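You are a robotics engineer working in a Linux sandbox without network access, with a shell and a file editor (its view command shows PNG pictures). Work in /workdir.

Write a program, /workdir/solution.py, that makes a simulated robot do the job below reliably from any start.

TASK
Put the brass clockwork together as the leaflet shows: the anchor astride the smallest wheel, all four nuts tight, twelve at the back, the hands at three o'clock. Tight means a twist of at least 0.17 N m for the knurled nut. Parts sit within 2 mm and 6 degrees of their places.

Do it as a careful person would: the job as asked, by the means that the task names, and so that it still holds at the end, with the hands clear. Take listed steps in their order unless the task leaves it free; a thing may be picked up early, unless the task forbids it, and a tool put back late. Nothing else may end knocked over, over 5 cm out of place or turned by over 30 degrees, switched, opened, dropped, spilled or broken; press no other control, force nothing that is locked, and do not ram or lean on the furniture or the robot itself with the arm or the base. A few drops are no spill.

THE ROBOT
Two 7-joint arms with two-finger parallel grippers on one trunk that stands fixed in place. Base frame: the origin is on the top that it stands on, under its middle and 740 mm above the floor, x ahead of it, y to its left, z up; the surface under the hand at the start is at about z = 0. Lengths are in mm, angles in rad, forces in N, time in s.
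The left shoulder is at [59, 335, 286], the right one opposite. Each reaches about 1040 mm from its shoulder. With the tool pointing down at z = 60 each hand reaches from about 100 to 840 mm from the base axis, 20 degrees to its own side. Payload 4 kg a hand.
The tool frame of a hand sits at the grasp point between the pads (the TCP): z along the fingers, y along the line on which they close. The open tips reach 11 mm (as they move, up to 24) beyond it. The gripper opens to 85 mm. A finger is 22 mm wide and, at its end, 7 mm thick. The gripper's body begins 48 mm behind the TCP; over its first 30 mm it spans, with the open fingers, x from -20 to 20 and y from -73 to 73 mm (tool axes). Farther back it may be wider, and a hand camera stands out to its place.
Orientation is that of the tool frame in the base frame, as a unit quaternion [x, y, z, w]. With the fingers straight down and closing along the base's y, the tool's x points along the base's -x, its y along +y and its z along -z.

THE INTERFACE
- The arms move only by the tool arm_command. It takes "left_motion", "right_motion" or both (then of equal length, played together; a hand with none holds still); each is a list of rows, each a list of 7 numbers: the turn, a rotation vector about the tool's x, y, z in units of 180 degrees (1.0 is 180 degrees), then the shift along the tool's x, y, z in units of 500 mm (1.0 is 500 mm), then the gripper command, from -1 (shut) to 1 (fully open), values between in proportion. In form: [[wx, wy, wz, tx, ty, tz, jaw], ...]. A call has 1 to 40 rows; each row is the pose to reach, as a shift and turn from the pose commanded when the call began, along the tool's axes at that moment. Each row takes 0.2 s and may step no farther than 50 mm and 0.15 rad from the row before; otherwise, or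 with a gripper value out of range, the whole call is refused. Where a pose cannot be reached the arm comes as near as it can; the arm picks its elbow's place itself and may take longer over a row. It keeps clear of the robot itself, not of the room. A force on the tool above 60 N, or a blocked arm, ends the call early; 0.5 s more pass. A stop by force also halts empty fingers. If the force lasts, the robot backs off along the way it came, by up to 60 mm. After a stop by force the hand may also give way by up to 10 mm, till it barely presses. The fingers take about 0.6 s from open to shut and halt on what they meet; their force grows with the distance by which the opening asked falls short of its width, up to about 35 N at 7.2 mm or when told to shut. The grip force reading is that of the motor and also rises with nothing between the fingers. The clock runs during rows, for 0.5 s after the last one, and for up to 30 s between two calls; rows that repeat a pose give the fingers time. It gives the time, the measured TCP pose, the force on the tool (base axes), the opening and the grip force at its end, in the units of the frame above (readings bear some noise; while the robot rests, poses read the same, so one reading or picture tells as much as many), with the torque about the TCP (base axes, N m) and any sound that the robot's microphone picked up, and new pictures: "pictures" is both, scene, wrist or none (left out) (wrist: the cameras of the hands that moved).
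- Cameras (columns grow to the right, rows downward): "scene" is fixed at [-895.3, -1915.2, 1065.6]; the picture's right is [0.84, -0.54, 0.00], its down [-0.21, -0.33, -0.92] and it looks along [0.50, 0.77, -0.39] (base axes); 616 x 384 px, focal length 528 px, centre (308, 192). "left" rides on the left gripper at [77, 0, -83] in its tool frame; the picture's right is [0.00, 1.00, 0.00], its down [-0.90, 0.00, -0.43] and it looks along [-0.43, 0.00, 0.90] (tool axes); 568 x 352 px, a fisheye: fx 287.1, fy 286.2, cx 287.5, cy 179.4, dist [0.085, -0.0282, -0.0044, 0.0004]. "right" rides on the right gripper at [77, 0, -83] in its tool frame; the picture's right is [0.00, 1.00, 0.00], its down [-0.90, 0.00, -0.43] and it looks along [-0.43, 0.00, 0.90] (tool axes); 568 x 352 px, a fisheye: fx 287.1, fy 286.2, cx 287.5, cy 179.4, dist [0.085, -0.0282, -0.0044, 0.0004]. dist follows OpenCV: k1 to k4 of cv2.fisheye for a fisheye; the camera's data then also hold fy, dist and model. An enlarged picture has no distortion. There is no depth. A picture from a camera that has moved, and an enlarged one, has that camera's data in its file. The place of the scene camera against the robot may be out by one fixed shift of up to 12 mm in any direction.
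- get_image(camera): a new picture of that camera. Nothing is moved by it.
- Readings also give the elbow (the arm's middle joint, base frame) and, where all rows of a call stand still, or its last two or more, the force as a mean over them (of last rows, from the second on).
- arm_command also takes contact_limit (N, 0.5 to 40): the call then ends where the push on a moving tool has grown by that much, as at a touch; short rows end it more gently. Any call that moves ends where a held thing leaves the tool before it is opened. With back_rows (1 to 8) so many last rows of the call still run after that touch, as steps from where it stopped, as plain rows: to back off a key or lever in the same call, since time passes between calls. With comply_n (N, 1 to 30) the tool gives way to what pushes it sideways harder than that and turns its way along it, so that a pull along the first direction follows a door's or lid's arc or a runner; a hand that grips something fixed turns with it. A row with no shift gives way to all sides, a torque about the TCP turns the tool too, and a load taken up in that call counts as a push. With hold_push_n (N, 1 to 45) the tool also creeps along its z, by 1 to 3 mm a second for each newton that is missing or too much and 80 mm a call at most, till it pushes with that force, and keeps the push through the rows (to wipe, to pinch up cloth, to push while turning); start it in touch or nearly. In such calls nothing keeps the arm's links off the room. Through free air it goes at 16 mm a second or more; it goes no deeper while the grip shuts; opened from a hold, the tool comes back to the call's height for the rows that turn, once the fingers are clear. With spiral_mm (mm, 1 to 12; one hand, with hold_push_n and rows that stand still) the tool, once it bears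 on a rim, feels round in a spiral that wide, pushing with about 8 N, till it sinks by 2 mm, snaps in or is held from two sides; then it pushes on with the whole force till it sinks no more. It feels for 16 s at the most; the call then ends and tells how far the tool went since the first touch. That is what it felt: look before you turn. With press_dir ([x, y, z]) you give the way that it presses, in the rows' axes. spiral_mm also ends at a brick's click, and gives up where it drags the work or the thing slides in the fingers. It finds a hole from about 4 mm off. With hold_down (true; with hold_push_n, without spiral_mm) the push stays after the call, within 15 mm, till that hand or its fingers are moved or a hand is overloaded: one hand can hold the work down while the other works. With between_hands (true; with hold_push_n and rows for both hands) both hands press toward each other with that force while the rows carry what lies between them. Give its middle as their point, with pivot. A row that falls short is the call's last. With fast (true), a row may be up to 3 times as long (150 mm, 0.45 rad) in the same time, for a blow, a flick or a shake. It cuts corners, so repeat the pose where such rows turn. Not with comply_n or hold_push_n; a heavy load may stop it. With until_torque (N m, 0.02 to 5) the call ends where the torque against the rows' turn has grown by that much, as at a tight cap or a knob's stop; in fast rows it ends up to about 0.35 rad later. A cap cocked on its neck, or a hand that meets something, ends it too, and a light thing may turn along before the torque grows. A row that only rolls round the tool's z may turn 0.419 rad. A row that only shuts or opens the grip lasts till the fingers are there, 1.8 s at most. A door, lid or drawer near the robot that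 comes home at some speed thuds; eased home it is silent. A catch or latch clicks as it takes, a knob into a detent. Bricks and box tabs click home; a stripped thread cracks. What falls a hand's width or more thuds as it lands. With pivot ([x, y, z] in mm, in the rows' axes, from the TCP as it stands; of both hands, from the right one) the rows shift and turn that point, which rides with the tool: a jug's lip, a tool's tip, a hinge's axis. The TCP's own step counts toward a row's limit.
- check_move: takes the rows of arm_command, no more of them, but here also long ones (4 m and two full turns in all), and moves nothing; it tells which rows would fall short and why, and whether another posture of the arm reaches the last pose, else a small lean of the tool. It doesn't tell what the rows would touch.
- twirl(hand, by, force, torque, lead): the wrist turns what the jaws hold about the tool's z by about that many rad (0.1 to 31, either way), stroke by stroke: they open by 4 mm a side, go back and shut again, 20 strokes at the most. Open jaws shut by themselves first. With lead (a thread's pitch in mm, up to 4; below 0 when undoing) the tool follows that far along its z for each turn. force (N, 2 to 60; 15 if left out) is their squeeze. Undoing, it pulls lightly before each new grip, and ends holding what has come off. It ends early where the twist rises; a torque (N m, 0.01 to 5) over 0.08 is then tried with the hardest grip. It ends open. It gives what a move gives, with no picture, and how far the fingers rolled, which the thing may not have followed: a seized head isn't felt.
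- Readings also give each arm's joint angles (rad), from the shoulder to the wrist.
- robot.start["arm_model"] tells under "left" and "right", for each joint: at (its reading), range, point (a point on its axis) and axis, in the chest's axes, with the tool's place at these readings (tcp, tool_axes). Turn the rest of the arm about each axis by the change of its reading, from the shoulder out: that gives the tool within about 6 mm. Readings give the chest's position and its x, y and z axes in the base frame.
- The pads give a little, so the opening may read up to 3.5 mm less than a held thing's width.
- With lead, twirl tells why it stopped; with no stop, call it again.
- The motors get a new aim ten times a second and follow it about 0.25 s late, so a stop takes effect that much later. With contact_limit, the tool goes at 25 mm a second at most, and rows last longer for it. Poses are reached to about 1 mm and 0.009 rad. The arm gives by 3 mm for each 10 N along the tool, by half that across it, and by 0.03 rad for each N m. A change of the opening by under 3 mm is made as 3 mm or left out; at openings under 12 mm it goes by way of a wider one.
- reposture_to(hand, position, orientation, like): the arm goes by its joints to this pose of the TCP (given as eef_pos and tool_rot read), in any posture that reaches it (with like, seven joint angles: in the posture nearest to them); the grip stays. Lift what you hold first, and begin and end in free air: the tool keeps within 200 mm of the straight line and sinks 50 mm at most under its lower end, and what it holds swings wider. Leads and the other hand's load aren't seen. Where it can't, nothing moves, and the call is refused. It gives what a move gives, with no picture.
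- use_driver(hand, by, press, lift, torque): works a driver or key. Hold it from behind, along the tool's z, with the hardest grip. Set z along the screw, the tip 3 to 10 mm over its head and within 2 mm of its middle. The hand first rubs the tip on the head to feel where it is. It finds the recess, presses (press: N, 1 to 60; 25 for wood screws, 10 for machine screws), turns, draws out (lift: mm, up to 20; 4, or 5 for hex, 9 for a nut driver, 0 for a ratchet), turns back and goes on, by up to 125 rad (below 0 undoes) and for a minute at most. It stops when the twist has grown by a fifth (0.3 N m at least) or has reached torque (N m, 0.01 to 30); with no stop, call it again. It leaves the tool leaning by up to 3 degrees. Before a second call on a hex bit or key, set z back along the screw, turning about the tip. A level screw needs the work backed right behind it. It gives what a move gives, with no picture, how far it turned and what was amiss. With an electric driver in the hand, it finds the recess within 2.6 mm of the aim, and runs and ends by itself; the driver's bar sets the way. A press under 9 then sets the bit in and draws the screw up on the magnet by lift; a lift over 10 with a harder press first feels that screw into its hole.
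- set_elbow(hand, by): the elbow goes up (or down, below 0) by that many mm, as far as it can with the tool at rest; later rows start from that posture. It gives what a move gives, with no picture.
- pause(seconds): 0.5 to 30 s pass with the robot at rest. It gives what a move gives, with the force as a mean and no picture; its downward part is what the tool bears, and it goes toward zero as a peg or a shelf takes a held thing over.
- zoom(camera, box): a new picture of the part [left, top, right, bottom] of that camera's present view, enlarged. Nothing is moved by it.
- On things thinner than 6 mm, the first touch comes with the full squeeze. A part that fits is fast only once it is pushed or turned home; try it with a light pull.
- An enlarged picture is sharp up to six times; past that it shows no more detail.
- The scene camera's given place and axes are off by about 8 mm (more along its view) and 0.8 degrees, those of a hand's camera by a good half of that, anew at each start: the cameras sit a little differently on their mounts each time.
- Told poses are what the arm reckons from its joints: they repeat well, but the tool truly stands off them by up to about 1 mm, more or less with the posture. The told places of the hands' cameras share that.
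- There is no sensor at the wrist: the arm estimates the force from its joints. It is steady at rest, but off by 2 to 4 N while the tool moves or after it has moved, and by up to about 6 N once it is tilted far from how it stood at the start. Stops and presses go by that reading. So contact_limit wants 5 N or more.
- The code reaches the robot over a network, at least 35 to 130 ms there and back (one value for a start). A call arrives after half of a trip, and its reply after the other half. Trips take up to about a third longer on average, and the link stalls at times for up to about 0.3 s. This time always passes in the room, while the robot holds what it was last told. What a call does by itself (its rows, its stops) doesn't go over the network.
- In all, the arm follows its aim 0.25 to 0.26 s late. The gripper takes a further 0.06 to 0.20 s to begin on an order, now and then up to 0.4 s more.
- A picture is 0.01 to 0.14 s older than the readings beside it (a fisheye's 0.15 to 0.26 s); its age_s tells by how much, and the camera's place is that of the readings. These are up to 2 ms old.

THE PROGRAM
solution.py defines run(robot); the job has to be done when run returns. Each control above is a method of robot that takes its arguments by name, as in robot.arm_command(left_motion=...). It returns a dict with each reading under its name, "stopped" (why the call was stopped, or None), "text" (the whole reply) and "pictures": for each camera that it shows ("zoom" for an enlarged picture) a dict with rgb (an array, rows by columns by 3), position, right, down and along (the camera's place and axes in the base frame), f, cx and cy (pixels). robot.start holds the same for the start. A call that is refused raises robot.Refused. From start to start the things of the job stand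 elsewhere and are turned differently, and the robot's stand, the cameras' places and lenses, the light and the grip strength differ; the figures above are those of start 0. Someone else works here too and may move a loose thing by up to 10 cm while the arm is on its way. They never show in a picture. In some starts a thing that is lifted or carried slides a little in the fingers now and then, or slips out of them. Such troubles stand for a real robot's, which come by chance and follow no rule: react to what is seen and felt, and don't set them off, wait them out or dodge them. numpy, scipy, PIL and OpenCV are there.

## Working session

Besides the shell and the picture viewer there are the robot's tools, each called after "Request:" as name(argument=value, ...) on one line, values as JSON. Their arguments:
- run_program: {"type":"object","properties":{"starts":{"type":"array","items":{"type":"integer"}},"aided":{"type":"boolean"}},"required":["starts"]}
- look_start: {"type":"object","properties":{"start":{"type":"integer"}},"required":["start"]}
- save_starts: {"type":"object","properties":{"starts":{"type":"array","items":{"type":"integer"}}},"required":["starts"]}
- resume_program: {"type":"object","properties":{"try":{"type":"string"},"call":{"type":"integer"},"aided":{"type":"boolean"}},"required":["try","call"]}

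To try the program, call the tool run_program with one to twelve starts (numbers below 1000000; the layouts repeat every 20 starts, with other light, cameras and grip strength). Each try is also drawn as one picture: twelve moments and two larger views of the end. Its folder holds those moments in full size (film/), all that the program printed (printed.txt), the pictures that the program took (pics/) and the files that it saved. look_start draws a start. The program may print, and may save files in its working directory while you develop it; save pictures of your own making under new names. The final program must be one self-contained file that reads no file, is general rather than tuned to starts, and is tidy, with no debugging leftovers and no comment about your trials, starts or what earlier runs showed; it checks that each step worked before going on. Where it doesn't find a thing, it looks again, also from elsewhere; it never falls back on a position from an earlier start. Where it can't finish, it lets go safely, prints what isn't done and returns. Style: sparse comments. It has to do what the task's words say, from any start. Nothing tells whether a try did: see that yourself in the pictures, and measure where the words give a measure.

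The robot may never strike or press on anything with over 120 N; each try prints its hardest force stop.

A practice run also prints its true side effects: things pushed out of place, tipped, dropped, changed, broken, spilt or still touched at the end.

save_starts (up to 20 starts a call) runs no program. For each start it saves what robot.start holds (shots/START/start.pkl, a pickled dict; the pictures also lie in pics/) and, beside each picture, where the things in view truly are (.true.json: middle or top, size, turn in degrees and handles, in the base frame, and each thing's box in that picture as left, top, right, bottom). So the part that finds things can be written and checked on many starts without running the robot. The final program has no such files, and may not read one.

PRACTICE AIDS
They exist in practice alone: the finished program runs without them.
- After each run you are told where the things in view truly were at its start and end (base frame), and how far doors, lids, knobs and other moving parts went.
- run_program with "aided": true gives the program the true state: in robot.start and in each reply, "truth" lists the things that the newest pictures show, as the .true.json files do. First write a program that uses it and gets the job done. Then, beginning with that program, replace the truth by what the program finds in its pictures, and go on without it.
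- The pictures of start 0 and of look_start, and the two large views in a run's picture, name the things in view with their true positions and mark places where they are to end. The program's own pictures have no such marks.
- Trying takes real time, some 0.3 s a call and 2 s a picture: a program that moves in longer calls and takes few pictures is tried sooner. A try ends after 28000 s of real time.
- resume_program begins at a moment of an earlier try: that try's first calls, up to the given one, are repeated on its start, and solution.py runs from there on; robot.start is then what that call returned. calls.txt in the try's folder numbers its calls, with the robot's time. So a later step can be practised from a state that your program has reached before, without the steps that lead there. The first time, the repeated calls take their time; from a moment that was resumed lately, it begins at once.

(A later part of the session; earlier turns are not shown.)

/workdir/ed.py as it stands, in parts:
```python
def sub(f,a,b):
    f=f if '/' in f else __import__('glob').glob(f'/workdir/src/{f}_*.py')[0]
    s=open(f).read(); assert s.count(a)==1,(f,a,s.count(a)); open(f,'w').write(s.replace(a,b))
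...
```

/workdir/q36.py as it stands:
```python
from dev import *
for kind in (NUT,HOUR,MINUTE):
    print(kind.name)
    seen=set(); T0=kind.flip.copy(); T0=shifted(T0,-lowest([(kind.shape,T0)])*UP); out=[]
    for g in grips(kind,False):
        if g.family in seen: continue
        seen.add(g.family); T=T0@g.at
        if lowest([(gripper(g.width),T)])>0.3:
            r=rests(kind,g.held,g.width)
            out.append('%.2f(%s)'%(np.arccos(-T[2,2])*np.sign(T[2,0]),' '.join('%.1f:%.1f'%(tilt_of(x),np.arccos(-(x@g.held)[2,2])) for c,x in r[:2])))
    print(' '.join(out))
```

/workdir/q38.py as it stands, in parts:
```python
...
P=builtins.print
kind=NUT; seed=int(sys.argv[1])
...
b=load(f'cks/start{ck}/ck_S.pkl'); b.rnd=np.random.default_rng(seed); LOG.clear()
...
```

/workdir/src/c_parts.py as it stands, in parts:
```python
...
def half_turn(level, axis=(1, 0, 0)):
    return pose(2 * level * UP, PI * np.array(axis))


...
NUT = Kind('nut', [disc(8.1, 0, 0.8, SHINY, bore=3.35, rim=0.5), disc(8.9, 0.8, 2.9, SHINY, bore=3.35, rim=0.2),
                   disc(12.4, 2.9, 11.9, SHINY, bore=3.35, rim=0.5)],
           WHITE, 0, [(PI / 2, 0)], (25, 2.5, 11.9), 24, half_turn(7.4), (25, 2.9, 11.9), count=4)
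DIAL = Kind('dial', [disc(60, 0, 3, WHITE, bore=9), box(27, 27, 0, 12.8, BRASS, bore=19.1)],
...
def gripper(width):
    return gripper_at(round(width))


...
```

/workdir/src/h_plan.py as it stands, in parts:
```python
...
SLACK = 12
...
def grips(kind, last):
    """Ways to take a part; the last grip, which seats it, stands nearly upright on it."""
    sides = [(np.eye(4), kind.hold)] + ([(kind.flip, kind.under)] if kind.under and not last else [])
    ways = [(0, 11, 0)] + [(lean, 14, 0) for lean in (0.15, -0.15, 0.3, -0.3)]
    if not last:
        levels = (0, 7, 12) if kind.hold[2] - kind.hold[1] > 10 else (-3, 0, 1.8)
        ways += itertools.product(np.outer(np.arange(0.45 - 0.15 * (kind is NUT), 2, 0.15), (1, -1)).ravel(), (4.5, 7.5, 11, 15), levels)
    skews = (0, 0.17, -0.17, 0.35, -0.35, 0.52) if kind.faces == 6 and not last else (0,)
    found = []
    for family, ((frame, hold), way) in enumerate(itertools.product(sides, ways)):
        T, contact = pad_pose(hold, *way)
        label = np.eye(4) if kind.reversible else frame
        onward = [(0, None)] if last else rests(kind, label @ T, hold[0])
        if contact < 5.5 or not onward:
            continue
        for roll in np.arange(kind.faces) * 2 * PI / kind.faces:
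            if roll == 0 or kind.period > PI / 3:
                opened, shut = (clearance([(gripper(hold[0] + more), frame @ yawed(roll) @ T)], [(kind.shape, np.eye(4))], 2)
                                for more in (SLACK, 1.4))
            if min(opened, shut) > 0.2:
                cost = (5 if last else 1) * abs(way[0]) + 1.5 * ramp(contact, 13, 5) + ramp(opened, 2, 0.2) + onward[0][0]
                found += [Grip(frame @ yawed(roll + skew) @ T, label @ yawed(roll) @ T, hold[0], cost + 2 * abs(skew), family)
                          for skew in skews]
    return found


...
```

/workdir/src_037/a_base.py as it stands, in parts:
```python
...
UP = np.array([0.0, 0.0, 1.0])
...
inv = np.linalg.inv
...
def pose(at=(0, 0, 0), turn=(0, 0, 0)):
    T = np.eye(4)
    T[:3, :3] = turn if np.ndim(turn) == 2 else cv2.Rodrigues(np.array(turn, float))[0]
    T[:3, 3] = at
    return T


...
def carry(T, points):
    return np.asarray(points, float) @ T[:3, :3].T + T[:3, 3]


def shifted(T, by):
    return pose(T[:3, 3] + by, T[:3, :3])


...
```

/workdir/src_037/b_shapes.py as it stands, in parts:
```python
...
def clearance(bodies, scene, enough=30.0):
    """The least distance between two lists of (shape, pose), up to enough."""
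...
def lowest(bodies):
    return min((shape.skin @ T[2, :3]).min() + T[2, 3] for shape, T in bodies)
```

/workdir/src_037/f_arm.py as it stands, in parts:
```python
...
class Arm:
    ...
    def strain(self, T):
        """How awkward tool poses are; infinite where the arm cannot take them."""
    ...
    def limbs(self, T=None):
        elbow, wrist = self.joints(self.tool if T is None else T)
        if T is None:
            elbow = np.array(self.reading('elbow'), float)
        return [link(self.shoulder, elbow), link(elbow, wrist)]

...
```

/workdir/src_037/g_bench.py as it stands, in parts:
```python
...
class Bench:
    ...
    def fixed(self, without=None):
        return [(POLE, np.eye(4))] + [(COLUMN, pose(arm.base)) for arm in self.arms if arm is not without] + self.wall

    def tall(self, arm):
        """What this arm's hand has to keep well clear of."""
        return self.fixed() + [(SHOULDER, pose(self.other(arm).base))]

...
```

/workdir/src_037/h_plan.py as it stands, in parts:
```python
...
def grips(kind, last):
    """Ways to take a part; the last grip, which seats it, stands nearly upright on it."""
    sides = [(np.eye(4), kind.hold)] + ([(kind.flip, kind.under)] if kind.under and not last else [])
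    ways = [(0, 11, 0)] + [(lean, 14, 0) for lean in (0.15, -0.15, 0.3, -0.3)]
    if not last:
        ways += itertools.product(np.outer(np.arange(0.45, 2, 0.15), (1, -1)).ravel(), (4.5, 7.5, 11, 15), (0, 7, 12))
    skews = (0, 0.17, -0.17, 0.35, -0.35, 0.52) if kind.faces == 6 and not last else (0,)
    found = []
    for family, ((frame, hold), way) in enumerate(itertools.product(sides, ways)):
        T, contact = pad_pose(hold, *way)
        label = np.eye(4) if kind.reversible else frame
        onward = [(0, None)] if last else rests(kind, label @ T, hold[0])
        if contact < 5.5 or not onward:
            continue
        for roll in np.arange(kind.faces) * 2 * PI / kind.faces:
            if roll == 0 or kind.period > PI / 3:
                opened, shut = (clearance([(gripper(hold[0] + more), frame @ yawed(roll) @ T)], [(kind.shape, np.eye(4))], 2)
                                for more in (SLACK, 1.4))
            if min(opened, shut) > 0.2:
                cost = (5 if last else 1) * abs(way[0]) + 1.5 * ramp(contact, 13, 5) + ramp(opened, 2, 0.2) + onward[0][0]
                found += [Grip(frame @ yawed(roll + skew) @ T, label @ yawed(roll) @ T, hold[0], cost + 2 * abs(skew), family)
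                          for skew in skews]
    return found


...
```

```bash
cd /workdir && cat ed.py && python - <<'E'
from ed import *
sub('h',"""        levels = (0, 7, 12) if kind.hold[2] - kind.hold[1] > 10 else (-3, 0, 1.8)
        ways += itertools.product(np.outer(np.arange(0.45 - 0.15 * (kind is NUT), 2, 0.15), (1, -1)).ravel(), (4.5, 7.5, 11, 15), levels)
""","""        ways += itertools.product(np.outer(np.arange(0.45, 2, 0.15), (1, -1)).ravel(), (4.5, 7.5, 11, 15), (0, 7, 12))
""")
sub('c',"half_turn(7.4), (25, 2.9, 11.9)","half_turn(7.4), (25, 4.5, 11.9)")
E
cat src/c_parts.py; cat dev.py | head -40; python q36.py
```

```text
def sub(f,a,b):
    f=f if '/' in f else __import__('glob').glob(f'/workdir/src/{f}_*.py')[0]
    s=open(f).read(); assert s.count(a)==1,(f,a,s.count(a)); open(f,'w').write(s.replace(a,b))
def between(f,a,b,new):
    f=__import__('glob').glob(f'/workdir/src/{f}_*.py')[0]
    s=open(f).read(); assert s.count(a)==1,(f,a); i=s.index(a); j=s.index(b,i+1) if b else len(s); open(f,'w').write(s[:i]+new+s[j:])


# ---------------------------------------------------------------- the things of the job

class Kind:
    """A sort of thing.

    period: the least turn about its axis that leaves its looks the same (0: any).
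    leans: the tilts, each with a roll about its axis, at which it may rest besides upright.
    hold: width, lowest and highest level of the piece that the fingers take; faces: how many ways they fit it.
    flip: the half turn after which it looks much the same; under: the hold in that turned frame.
    """

    def __init__(self, name, prisms, paint, period, leans=(), hold=None, faces=24, flip=None, under=None, count=1):
        self.name, self.shape, self.paint, self.period, self.count = name, Shape(prisms), paint, period, count
        self.leans, self.hold, self.faces, self.flip, self.under = leans, hold, faces, flip, under
        self.reversible = under == hold
        self.radius = norm(self.shape.skin[:, :2], axis=1).max()


def half_turn(level, axis=(1, 0, 0)):
    return pose(2 * level * UP, PI * np.array(axis))


def arbor():
    return [disc(6, 0, 49, SHINY, bore=3.03), disc(5, 49, 50, SHINY, bore=3.03)]


def wheel(name, radius, inner, level, leans, barrel=0):
    prisms = [*arbor(), disc(radius - 1.1, level, level + 3, BRASS, bore=inner, rim=0.02),
              disc(9, level - 0.5, level + 3, BRASS), disc(8, level + 3, level + 4, BRASS),
              *(box(2 * inner + 2, 3.9, level + 0.1, level + 2.4, BRASS, turn=k * PI / 3) for k in range(3))]
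    if barrel:
        prisms.append(disc(barrel / 2, 1, 10, BRASS))
    leans = list(itertools.product(leans, (0, PI / 6)))
    return Kind(name, prisms, BRASS, PI / 3, leans, (12, max(30, level + 6), 50), 6, half_turn(level + 1.5),
                (barrel or 12, level + 5.5, 2 * level + 2))


def hand(name, hub, hole, spade, length):
    prisms = [box(hub, hub, 0, 10.1, DARK, bore=hole),
              box(4, length - hub / 2 - 4, 0, 1.7, DARK, (0, (length + hub / 2 - 4) / 2)),
              box(7, 7, 0, 1.7, DARK, (0, spade), PI / 4, trust=0.1)]
    return Kind(name, prisms, DARK, 2 * PI, (), (hub, 2.8, 10.1), 4, half_turn(0.85, (0, 1, 0)), (hub, -6, 1.7))


DECK, TOP = 28.0, 81.5
PINS = [(-28.2, -34.85), (0.0, 0.0), (33.25, 19.95), (9.4, 43.85), (-26.4, 50.15)]
STUDS = [(66.5, 66.5), (-66.5, 66.5), (-66.5, -66.5), (66.5, -66.5)]
PEGS = [(-55.6, -64.8), (-51.6, 83.3), (44.3, 53.3), (40.4, -54.4), (-55.8, 12.4)]
PIN_TOP, STUD_TOP = 74.0, 91.3


def pin(at):
    return [disc(2.6, DECK, PIN_TOP - 1.9, SHINY, at), disc(1.3, PIN_TOP - 1.9, PIN_TOP, SHINY, at)]


def stud(at):
    return [disc(2.95, DECK, STUD_TOP - 1.3, SHINY, at), disc(2, STUD_TOP - 1.3, STUD_TOP, SHINY, at)]


BLOCK = Kind('block', [box(190, 190, 0, 24, OAK, trust=0.1), box(188, 188, 24, 25, OAK, trust=0),
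                       box(160, 160, 25, DECK, BRASS), *sum(map(pin, PINS), []), *sum(map(stud, STUDS), [])],
             OAK, PI / 2)
TRAY = Kind('tray', [box(179, 214, 0, 8, PINE)] + [disc(2, 8, 27.5, PINE, (k * x, k * y), trust=0)
                                                   for x, y in PEGS for k in (1, -1)], PINE, PI)
REST = Kind('rest', [box(12, 120, 0, 9, PINE)] + [box(140, 9, 0, 9, PINE, (0, y)) for y in (-63.5, 63.5)], PINE, PI)
LEAFLET = Shape([box(315, 450, -60, 3, SHINY, (150, 0))])
LEAFLET_LEAN = pose(turn=(0, -PI / 3, 0))
WALL = Shape([box(60, 2400, 0, 1200, SHINY, (240, 0))])

WHEELS = [wheel('great wheel', 37.5, 31.5, 14, (0.27, 0.6), barrel=44.6),
          wheel('centre wheel', 31.5, 25.7, 20, (0.3, 0.66)),
          wheel('third wheel', 26.5, 20.6, 26, (0.6, 0.92)),
          wheel('escape wheel', 22, 16, 32, (0.8, 1.1))]
ANCHOR = Kind('anchor', arbor() + [disc(9, 30.8, 35.8, BLUE, solid=False)]
              + [box(28, 5, 32, 34.5, BLUE, (14 * np.cos(0.855), 14 * k * np.sin(0.855)), 0.855 * k) for k in (1, -1)]
              + [box(4.7, 2.9, 32, 34.5, BLUE, (20.1, 19.2 * k), -0.864 * k) for k in (1, -1)],
              BLUE, 2 * PI, [(1.12, 0), (2.34, 0), *itertools.product([PI / 2], (2.3, -2.3, 2.62, -2.62))],
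              (12, 37.3, 50), 6, half_turn(33.3), (12, 42, 66))
PILLAR = Kind('pillar', [disc(10, 0, 3.8, BRASS, bore=3.5), disc(8.5, 3.8, 47, BRASS, bore=3.5),
                         disc(10, 24, 27, BRASS, bore=3.5, trust=0.3), disc(10, 47, 51, BRASS, bore=3.5)],
              BRASS, 0, [(PI / 2, 0)], (20, 20, 51), 24, half_turn(25.5), (20, 20, 51), count=4)
PLATE = Kind('front plate', [box(157, 157, 0, 2.5, BRASS, bore=114.8), box(117, 18, 0, 2.5, BRASS),
                             box(18, 117, 0, 2.5, BRASS), box(17.8, 17.8, 2.5, 15.4, BRASS),
                             box(9.9, 9.9, 15.4, 26.3, SHINY), box(5.2, 5.2, 26.3, 36.7, SHINY)]
             + [disc(4, 0, 2.52, SHINY, at) for at in STUDS], BRASS, PI / 2, (), (17.8, 4.5, 15.4), faces=4)
NUT = Kind('nut', [disc(8.1, 0, 0.8, SHINY, bore=3.35, rim=0.5), disc(8.9, 0.8, 2.9, SHINY, bore=3.35, rim=0.2),
                   disc(12.4, 2.9, 11.9, SHINY, bore=3.35, rim=0.5)],
           WHITE, 0, [(PI / 2, 0)], (25, 2.5, 11.9), 24, half_turn(7.4), (25, 4.5, 11.9), count=4)
DIAL = Kind('dial', [disc(60, 0, 3, WHITE, bore=9), box(27, 27, 0, 12.8, BRASS, bore=19.1)],
            WHITE, PI / 2, (), (27, 4.8, 12.8), faces=4)
HOUR = hand('hour hand', 18, 11.1, 26.7, 38)
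MINUTE = hand('minute hand', 14, 6.5, 44.2, 54)
PARTS = [*WHEELS, ANCHOR, PILLAR, PLATE, NUT, DIAL, HOUR, MINUTE]
KINDS = [BLOCK, TRAY, REST, *PARTS]
SURE = 0.68


class Thing:
    """A thing at a pose; the score tells how well the pictures bear that out."""

    def __init__(self, kind, T, score=1.0):
        self.kind, self.T, self.score = kind, T, score
        self.seated, self.oriented = False, kind is not DIAL

    @property
    def body(self):
        return self.kind.shape, self.T

    @property
    def middle(self):
        return carry(self.T, self.kind.shape.middle)


# ---------------------------------------------------------------- the robot's shape

SHOULDER_HEIGHT, UPPER_ARM, FOREARM, HAND = 286.0, 421.0, 314.0, 309.5
CAMERA_AT, SPIN = np.array([77.0, 0.0, -83.0]), 98.0
POLE = Shape([disc(52, 0, 110, SHINY), disc(25, 110, 900, SHINY)])
COLUMN = Shape([disc(47, 0, 150, SHINY), disc(54, 150, 335, SHINY)])
SHOULDER = Shape([disc(68, 175, 335, SHINY)])


def fingertip(width):
    """How far the tips reach beyond the TCP at this opening."""
    return np.sqrt(57 ** 2 - (width / 2 - 6.2) ** 2) - 33


@functools.lru_cache(None)
def gripper_at(width):
    tip, half = fingertip(width), width / 2
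    prisms = [box(40, 84, -103, -48, SHINY), disc(38, -142, -103, SHINY), disc(47, -330, -142, SHINY),
              box(36, 42, -116, -83, SHINY, (78, 0)), box(76, 100, -166, -138, SHINY, (38, 0))]
    for k in (1, -1):
        prisms += [box(22, 8, tip - 37.5, tip, SHINY, (0, k * (half + 4))),
                   box(22, 6, tip - 37.5, tip - 7, SHINY, (0, k * (half + 10.5))),
                   box(29, 31, -60, tip - 37.5, SHINY, (0, k * (half + 15.5))),
                   box(38, 40, -97, -55, SHINY, (0, k * (45 + width / 8)))]
    return Shape(prisms)


def gripper(width):
    return gripper_at(round(width))


@functools.lru_cache(None)
def limb(length):
    return Shape([disc(50, -45, length + 45, SHINY)])


def link(a, b):
    return limb(round(norm(b - a) / 10) * 10), pose(a, swing(UP, unit(b - a)))
import glob,pickle,os,sys,time
for _f in sorted(glob.glob('/workdir/src/*.py')):
    exec(compile(open(_f).read(),_f,'exec'),globals())
np.set_printoptions(precision=2,suppress=True,linewidth=200)
from mont import mont
import tt
def loadr(f): return pickle.load(open(f,'rb'))
told=told_camera
def pic(f): return list(loadr(f)['pictures'].values())[0]
KINDS_={k.name:k for k in [*PARTS,BLOCK,TRAY,REST]}
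class Fake:
    Refused=KeyError
    def __init__(s,n): s.start=loadr(f'/workdir/shots/{n%20}/start.pkl')
def replay(f):
    """bench, arm, view as they were when a picture was taken"""
    d=loadr(f); n=int(os.path.dirname(f).split('start')[-1].split('_')[0])
    b=globals().get('Job',Bench)(Fake(n)); b.arms[0].readings.update(d['readings']); b.outline=d['outline']
    for name,T,seated in d['things']:
        t=Thing(KINDS_[name],T); t.seated=seated; b.things.append(t)
    for t,x in zip(b.things,d.get('scores',())): t.score=x
    if d.get('wall') is not None: b.wall=[(LEAFLET,d['wall']@LEAFLET_LEAN),(WALL,d['wall'])]
    for a,(m,g,w,l,H) in zip(b.arms,d['arms']):
        a.mount,a.gains,a.width,a.load,a.load_in_tool=m,g,w,(None if l is None else b.things[l]),H
    arm=b.arms[d['side']=='right']; p=dict(d['picture']); p['rgb']=cv2.imdecode(p['rgb'],1)
    v=View(p,told(p)@arm.mount,arm.gains,arm.hand()[:1]); v.picture=p; v.who=d['who']
    return b,arm,v
def bgrv(view,g=0.85): return (view.rgb[:,:,::-1]**g*255).astype(np.uint8)
PAL=np.array([[0,90,0],[0,200,255],[0,70,150],[150,200,230],[255,255,255],[90,0,90],[255,80,0],[0,0,255],[0,0,0]])
def paintim(P): 
    P=P[...,:8]; return (PAL[P.argmax(2)]*P.max(2)[...,None]).astype(np.uint8)
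def overlay(view,scene,scale=2,spacing=5,crop=None,others=()):
    im=cv2.resize(bgrv(view),None,fx=scale,fy=scale,interpolation=cv2.INTER_CUBIC)
    for n,(shape,T) in enumerate(scene):
        local,normal,trust,p0,p1=view.edge_points(shape,T,scene[:n]+scene[n+1:]+list(others),spacing)
        if not len(local): continue
        uv=view.project(carry(T,local)); off,st=view.find_edges(uv,normal,p0,p1,2)
        for q,o,s in zip(uv,off,st):
            good=(s>0.15 and abs(o)<1.2)
            cv2.circle(im,tuple(np.rint(((q+0.5)*scale-0.5)*16).astype(int)),12,(255,255,0) if good else (255,0,255),-1,cv2.LINE_AA,4)
    if crop is not None:
nut
-0.30(1.6:1.3) 1.05(1.6:0.5) 1.20(1.6:0.4 1.1:0.8) 1.20(1.6:0.4) 1.35(1.1:0.7 1.6:0.2) 1.35(1.6:0.2 1.1:0.7) 1.35(1.6:0.2)
hour hand
1.20(1.1:0.8 1.3:0.6) 1.35(0.9:0.9 1.1:0.7) 1.35(0.9:0.9 1.1:0.7)
minute hand
1.35(0.9:0.9 1.1:0.7)
```

```bash
cd /workdir && cat >> q38.py <<'E'
for arm in b.arms:
  for g in grips(NUT,False):
    T=t.T@g.at
    if np.isfinite(arm.strain(T)) and lowest([(gripper(25),T)])>0.3 and T[2,2]<-0.97 and abs(T[2,1])<0.05:
        line = [T @ pose((0, 0, -back)) for back in (0, 18, 45)] + [shifted(T, 25 * UP), shifted(T, 65 * UP)]
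        hands=[(gripper(25+SLACK),P) for P in line]
        P(arm.side,g.family,np.round(carry(inv(t.T),T[:3,3]),1),round(np.arccos(-T[2,2]),2),'near',[(x.kind.name,round(clearance(hands,[x.body],10),1)) for x in b.things if x is not t and clearance(hands,[x.body],10)<3],'tall %.0f %.0f'%(clearance(hands, b.tall(arm), 35), clearance(arm.limbs(T), b.fixed(arm), 25) + 10), 'low %.1f'%lowest([(gripper(25),T)]))
E
python q38.py 5 | head -40; python q38.py 9 | head -40
```

```text
[195.78 -60.89  12.59] [ 0.93 -0.36  0.  ] [  58.72 -113.26   13.54] 6.996798926796799 2784
235 0
[inf 2.6] ('right', 119) [1.05 0.52] rank 0
[inf 2.6] ('right', 71) [0.75 0.82] rank 1
[inf 2.6] ('right', 95) [0.9  0.67] rank 2
[inf 2.7] ('left', 119) [1.05 0.52] rank 3
[inf 2.8] ('left', 71) [0.75 0.82] rank 4
[inf 2.8] ('left', 95) [0.9  0.67] rank 5
left 161 [18.2 10.5 17.2] 0.22 near [('block', np.float64(-9.1)), ('pillar', np.float64(-2.2)), ('front plate', np.float64(-12.6))] tall 35 35 low 7.2
left 164 [15.6  9.  17.2] 0.22 near [('block', np.float64(-11.6)), ('pillar', np.float64(-4.5)), ('front plate', np.float64(-10.2))] tall 35 35 low 4.2
left 167 [12.5  7.2 17.2] 0.22 near [('block', np.float64(-9.5)), ('pillar', np.float64(-7.5)), ('front plate', np.float64(-9.5))] tall 35 35 low 0.7
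left 173 [17.2  9.9 13.9] 0.08 near [('block', np.float64(-8.9)), ('front plate', np.float64(-5.2))] tall 35 35 low 7.2
left 176 [14.6  8.4 13.9] 0.08 near [('block', np.float64(-11.4)), ('front plate', np.float64(-5.5))] tall 35 35 low 4.2
left 179 [11.6  6.7 13.9] 0.08 near [('block', np.float64(-9.4)), ('pillar', np.float64(2.9)), ('front plate', np.float64(-8.8))] tall 35 35 low 0.7
left 185 [17.2  9.9 13.9] 0.08 near [('block', np.float64(-8.9)), ('front plate', np.float64(-5.2))] tall 35 35 low 7.2
left 188 [14.6  8.4 13.9] 0.08 near [('block', np.float64(-11.4)), ('front plate', np.float64(-5.5))] tall 35 35 low 4.2
left 191 [11.6  6.7 13.9] 0.08 near [('block', np.float64(-9.4)), ('pillar', np.float64(2.9)), ('front plate', np.float64(-8.8))] tall 35 35 low 0.7
left 197 [17.3 10.  10.4] 0.09 near [('block', np.float64(-9.7)), ('front plate', np.float64(-0.8))] tall 35 35 low 7.2
left 200 [14.7  8.5 10.4] 0.09 near [('block', np.float64(-9.8)), ('front plate', np.float64(-1.2))] tall 35 35 low 4.2
left 203 [11.6  6.7 10.4] 0.09 near [('block', np.float64(-10.9)), ('front plate', np.float64(-1.5))] tall 35 35 low 0.7
left 209 [17.3 10.  10.4] 0.09 near [('block', np.float64(-9.7)), ('front plate', np.float64(-0.8))] tall 35 35 low 7.2
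left 212 [14.7  8.5 10.4] 0.09 near [('block', np.float64(-9.8)), ('front plate', np.float64(-1.2))] tall 35 35 low 4.2
left 215 [11.6  6.7 10.4] 0.09 near [('block', np.float64(-10.9)), ('front plate', np.float64(-1.5))] tall 35 35 low 0.7
left 221 [18.2 10.5  6.6] 0.23 near [('block', np.float64(-9.2)), ('front plate', np.float64(2.7))] tall 35 35 low 7.2
left 224 [15.6  9.   6.6] 0.23 near [('block', np.float64(-9.1)), ('front plate', np.float64(1.4))] tall 35 35 low 4.2
left 227 [12.6  7.3  6.6] 0.23 near [('block', np.float64(-10.1)), ('front plate', np.float64(0.5))] tall 35 35 low 0.7
left 228 [12.6  7.3 13.6] 0.23 near [('block', np.float64(-11.3)), ('front plate', np.float64(-0.9))] tall 35 35 low 0.7
left 233 [18.2 10.5  6.6] 0.23 near [('block', np.float64(-9.2)), ('front plate', np.float64(2.7))] tall 35 35 low 7.2
left 236 [15.6  9.   6.6] 0.23 near [('block', np.float64(-9.1)), ('front plate', np.float64(1.4))] tall 35 35 low 4.2
left 239 [12.6  7.3  6.6] 0.23 near [('block', np.float64(-10.1)), ('front plate', np.float64(0.5))] tall 35 35 low 0.7
left 240 [12.6  7.3 13.6] 0.23 near [('block', np.float64(-11.3)), ('front plate', np.float64(-0.9))] tall 35 35 low 0.7
left 418 [18.2 10.5 -4.4] 0.22 near [('block', np.float64(-0.9))] tall 35 35 low 7.2
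left 421 [15.6  9.  -4.4] 0.22 near [('block', np.float64(-0.9))] tall 35 35 low 4.2
left 424 [12.5  7.2 -4.4] 0.22 near [('block', np.float64(-0.8)), ('front plate', np.float64(2.7))] tall 35 35 low 0.7
left 430 [18.2 10.5 -4.4] 0.22 near [('block', np.float64(-0.9))] tall 26 35 low 7.2
left 433 [15.6  9.  -4.4] 0.22 near [('block', np.float64(-0.9))] tall 26 35 low 4.2
left 436 [12.5  7.2 -4.4] 0.22 near [('block', np.float64(-0.8)), ('front plate', np.float64(2.7))] tall 25 35 low 0.7
left 442 [17.2  9.9 -1.1] 0.08 near [('block', np.float64(-1.9))] tall 35 35 low 7.2
left 445 [14.6  8.4 -1.1] 0.08 near [('block', np.float64(-1.8)), ('front plate', np.float64(1.3))] tall 35 35 low 4.2
left 448 [11.6  6.7 -1.1] 0.08 near [('block', np.float64(-1.7)), ('front plate', np.float64(-1.1))] tall 35 35 low 0.7
[189.76 -66.91  12.67] [-0.63  0.78  0.  ] [  79.83 -117.95   13.16] 11.372569377843476 2784
187 0
[inf 2.5] ('right', 119) [1.05 0.52] rank 0
[inf 2.6] ('right', 95) [0.9  0.67] rank 1
[inf 2.9] ('right', 143) [1.2  0.37] rank 2
[inf  3.] ('right', 140) [1.2  0.37] rank 3
[inf  3.] ('right', 140) [1.2  0.44] rank 4
[inf 3.3] ('right', 164) [1.35 0.22] rank 5
left 149 [-5.4 20.3 17.2] 0.22 near [('block', np.float64(-3.2))] tall 35 35 low 7.8
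left 152 [-4.7 17.4 17.2] 0.22 near [('block', np.float64(-4.1)), ('front plate', np.float64(1.5))] tall 35 35 low 4.8
left 155 [-3.7 14.  17.2] 0.22 near [('block', np.float64(-4.0)), ('front plate', np.float64(-0.6))] tall 35 35 low 1.3
left 161 [-5.4 20.3 17.2] 0.22 near [('block', np.float64(-3.2))] tall 35 35 low 7.8
left 164 [-4.7 17.4 17.2] 0.22 near [('block', np.float64(-4.1)), ('front plate', np.float64(1.5))] tall 35 35 low 4.8
left 167 [-3.7 14.  17.2] 0.22 near [('block', np.float64(-4.0)), ('front plate', np.float64(-0.6))] tall 35 35 low 1.3
left 173 [-5.1 19.2 13.9] 0.07 near [('block', np.float64(-4.8)), ('front plate', np.float64(0.3))] tall 35 35 low 7.8
left 176 [-4.4 16.3 13.9] 0.07 near [('block', np.float64(-4.7)), ('front plate', np.float64(-0.6))] tall 35 35 low 4.8
left 179 [-3.5 12.9 13.9] 0.07 near [('block', np.float64(-4.7)), ('front plate', np.float64(-1.1))] tall 35 35 low 1.3
left 197 [-5.2 19.3 10.4] 0.08 near [('block', np.float64(-5.5)), ('front plate', np.float64(-2.3)), ('pillar', np.float64(-2.2))] tall 35 35 low 7.8
left 200 [-4.4 16.4 10.4] 0.08 near [('block', np.float64(-5.5)), ('front plate', np.float64(-3.2)), ('pillar', np.float64(-2.8))] tall 35 35 low 4.8
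left 203 [-3.5 13.  10.4] 0.08 near [('block', np.float64(-5.8)), ('front plate', np.float64(-3.2)), ('pillar', np.float64(-2.8))] tall 35 35 low 1.3
left 221 [-5.4 20.3  6.6] 0.23 near [('block', np.float64(-6.8)), ('front plate', np.float64(-10.6)), ('pillar', np.float64(-8.7))] tall 35 35 low 7.8
left 224 [-4.7 17.4  6.6] 0.23 near [('block', np.float64(-9.7)), ('front plate', np.float64(-9.7)), ('pillar', np.float64(-9.1))] tall 35 35 low 4.8
left 227 [-3.8 14.   6.6] 0.23 near [('block', np.float64(-12.6)), ('front plate', np.float64(-9.0)), ('pillar', np.float64(-9.3))] tall 35 35 low 1.3
left 228 [-3.8 14.  13.6] 0.23 near [('block', np.float64(-8.0)), ('front plate', np.float64(-4.7)), ('pillar', np.float64(-5.1))] tall 35 35 low 1.3
left 430 [-5.4 20.3 -4.4] 0.22 near [('block', np.float64(-8.7)), ('front plate', np.float64(-11.8)), ('pillar', np.float64(-11.7))] tall 35 35 low 7.8
left 433 [-4.7 17.4 -4.4] 0.22 near [('block', np.float64(-11.1)), ('front plate', np.float64(-10.0)), ('pillar', np.float64(-11.7))] tall 35 35 low 4.8
left 436 [-3.7 14.  -4.4] 0.22 near [('block', np.float64(-10.7)), ('front plate', np.float64(-7.9)), ('pillar', np.float64(-11.3))] tall 35 35 low 1.3
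left 454 [-5.1 19.2 -1.1] 0.07 near [('block', np.float64(-8.4)), ('front plate', np.float64(-10.6)), ('pillar', np.float64(-9.1))] tall 35 35 low 7.8
left 457 [-4.4 16.3 -1.1] 0.07 near [('block', np.float64(-10.9)), ('front plate', np.float64(-10.1)), ('pillar', np.float64(-9.3))] tall 35 35 low 4.8
left 460 [-3.5 12.9 -1.1] 0.07 near [('block', np.float64(-11.3)), ('front plate', np.float64(-7.8)), ('pillar', np.float64(-9.2))] tall 35 35 low 1.3
left 478 [-5.2 19.3  2.4] 0.08 near [('block', np.float64(-7.9)), ('front plate', np.float64(-1.4)), ('pillar', np.float64(-4.0))] tall 35 35 low 7.8
left 481 [-4.4 16.4  2.4] 0.08 near [('block', np.float64(-9.3)), ('front plate', np.float64(-3.1)), ('pillar', np.float64(-4.0))] tall 35 35 low 4.8
left 484 [-3.5 13.   2.4] 0.08 near [('block', np.float64(-11.3)), ('front plate', np.float64(-3.2)), ('pillar', np.float64(-4.0))] tall 35 35 low 1.3
left 490 [-5.4 20.3  6.2] 0.23 near [('block', np.float64(-7.6)), ('front plate', np.float64(1.4)), ('pillar', np.float64(0.8))] tall 35 35 low 7.8
left 493 [-4.7 17.4  6.2] 0.23 near [('block', np.float64(-7.5)), ('front plate', np.float64(-0.0)), ('pillar', np.float64(1.2))] tall 35 35 low 4.8
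left 496 [-3.8 14.   6.2] 0.23 near [('block', np.float64(-9.8)), ('front plate', np.float64(-0.8)), ('pillar', np.float64(2.0))] tall 35 35 low 1.3
left 502 [-5.4 20.3  6.2] 0.23 near [('block', np.float64(-7.6)), ('front plate', np.float64(1.4)), ('pillar', np.float64(0.8))] tall 35 35 low 7.8
left 505 [-4.7 17.4  6.2] 0.23 near [('block', np.float64(-7.5)), ('front plate', np.float64(-0.0)), ('pillar', np.float64(1.2))] tall 35 35 low 4.8
left 508 [-3.8 14.   6.2] 0.23 near [('block', np.float64(-9.8)), ('front plate', np.float64(-0.8)), ('pillar', np.float64(2.0))] tall 35 35 low 1.3
right 149 [-5.4 20.3 17.2] 0.22 near [('block', np.float64(-3.2))] tall 35 35 low 7.8Exception ignored on flushing sys.stdout:
BrokenPipeError: [Errno 32] Broken pipe
Exception ignored on flushing sys.stdout:
BrokenPipeError: [Errno 32] Broken pipe
```

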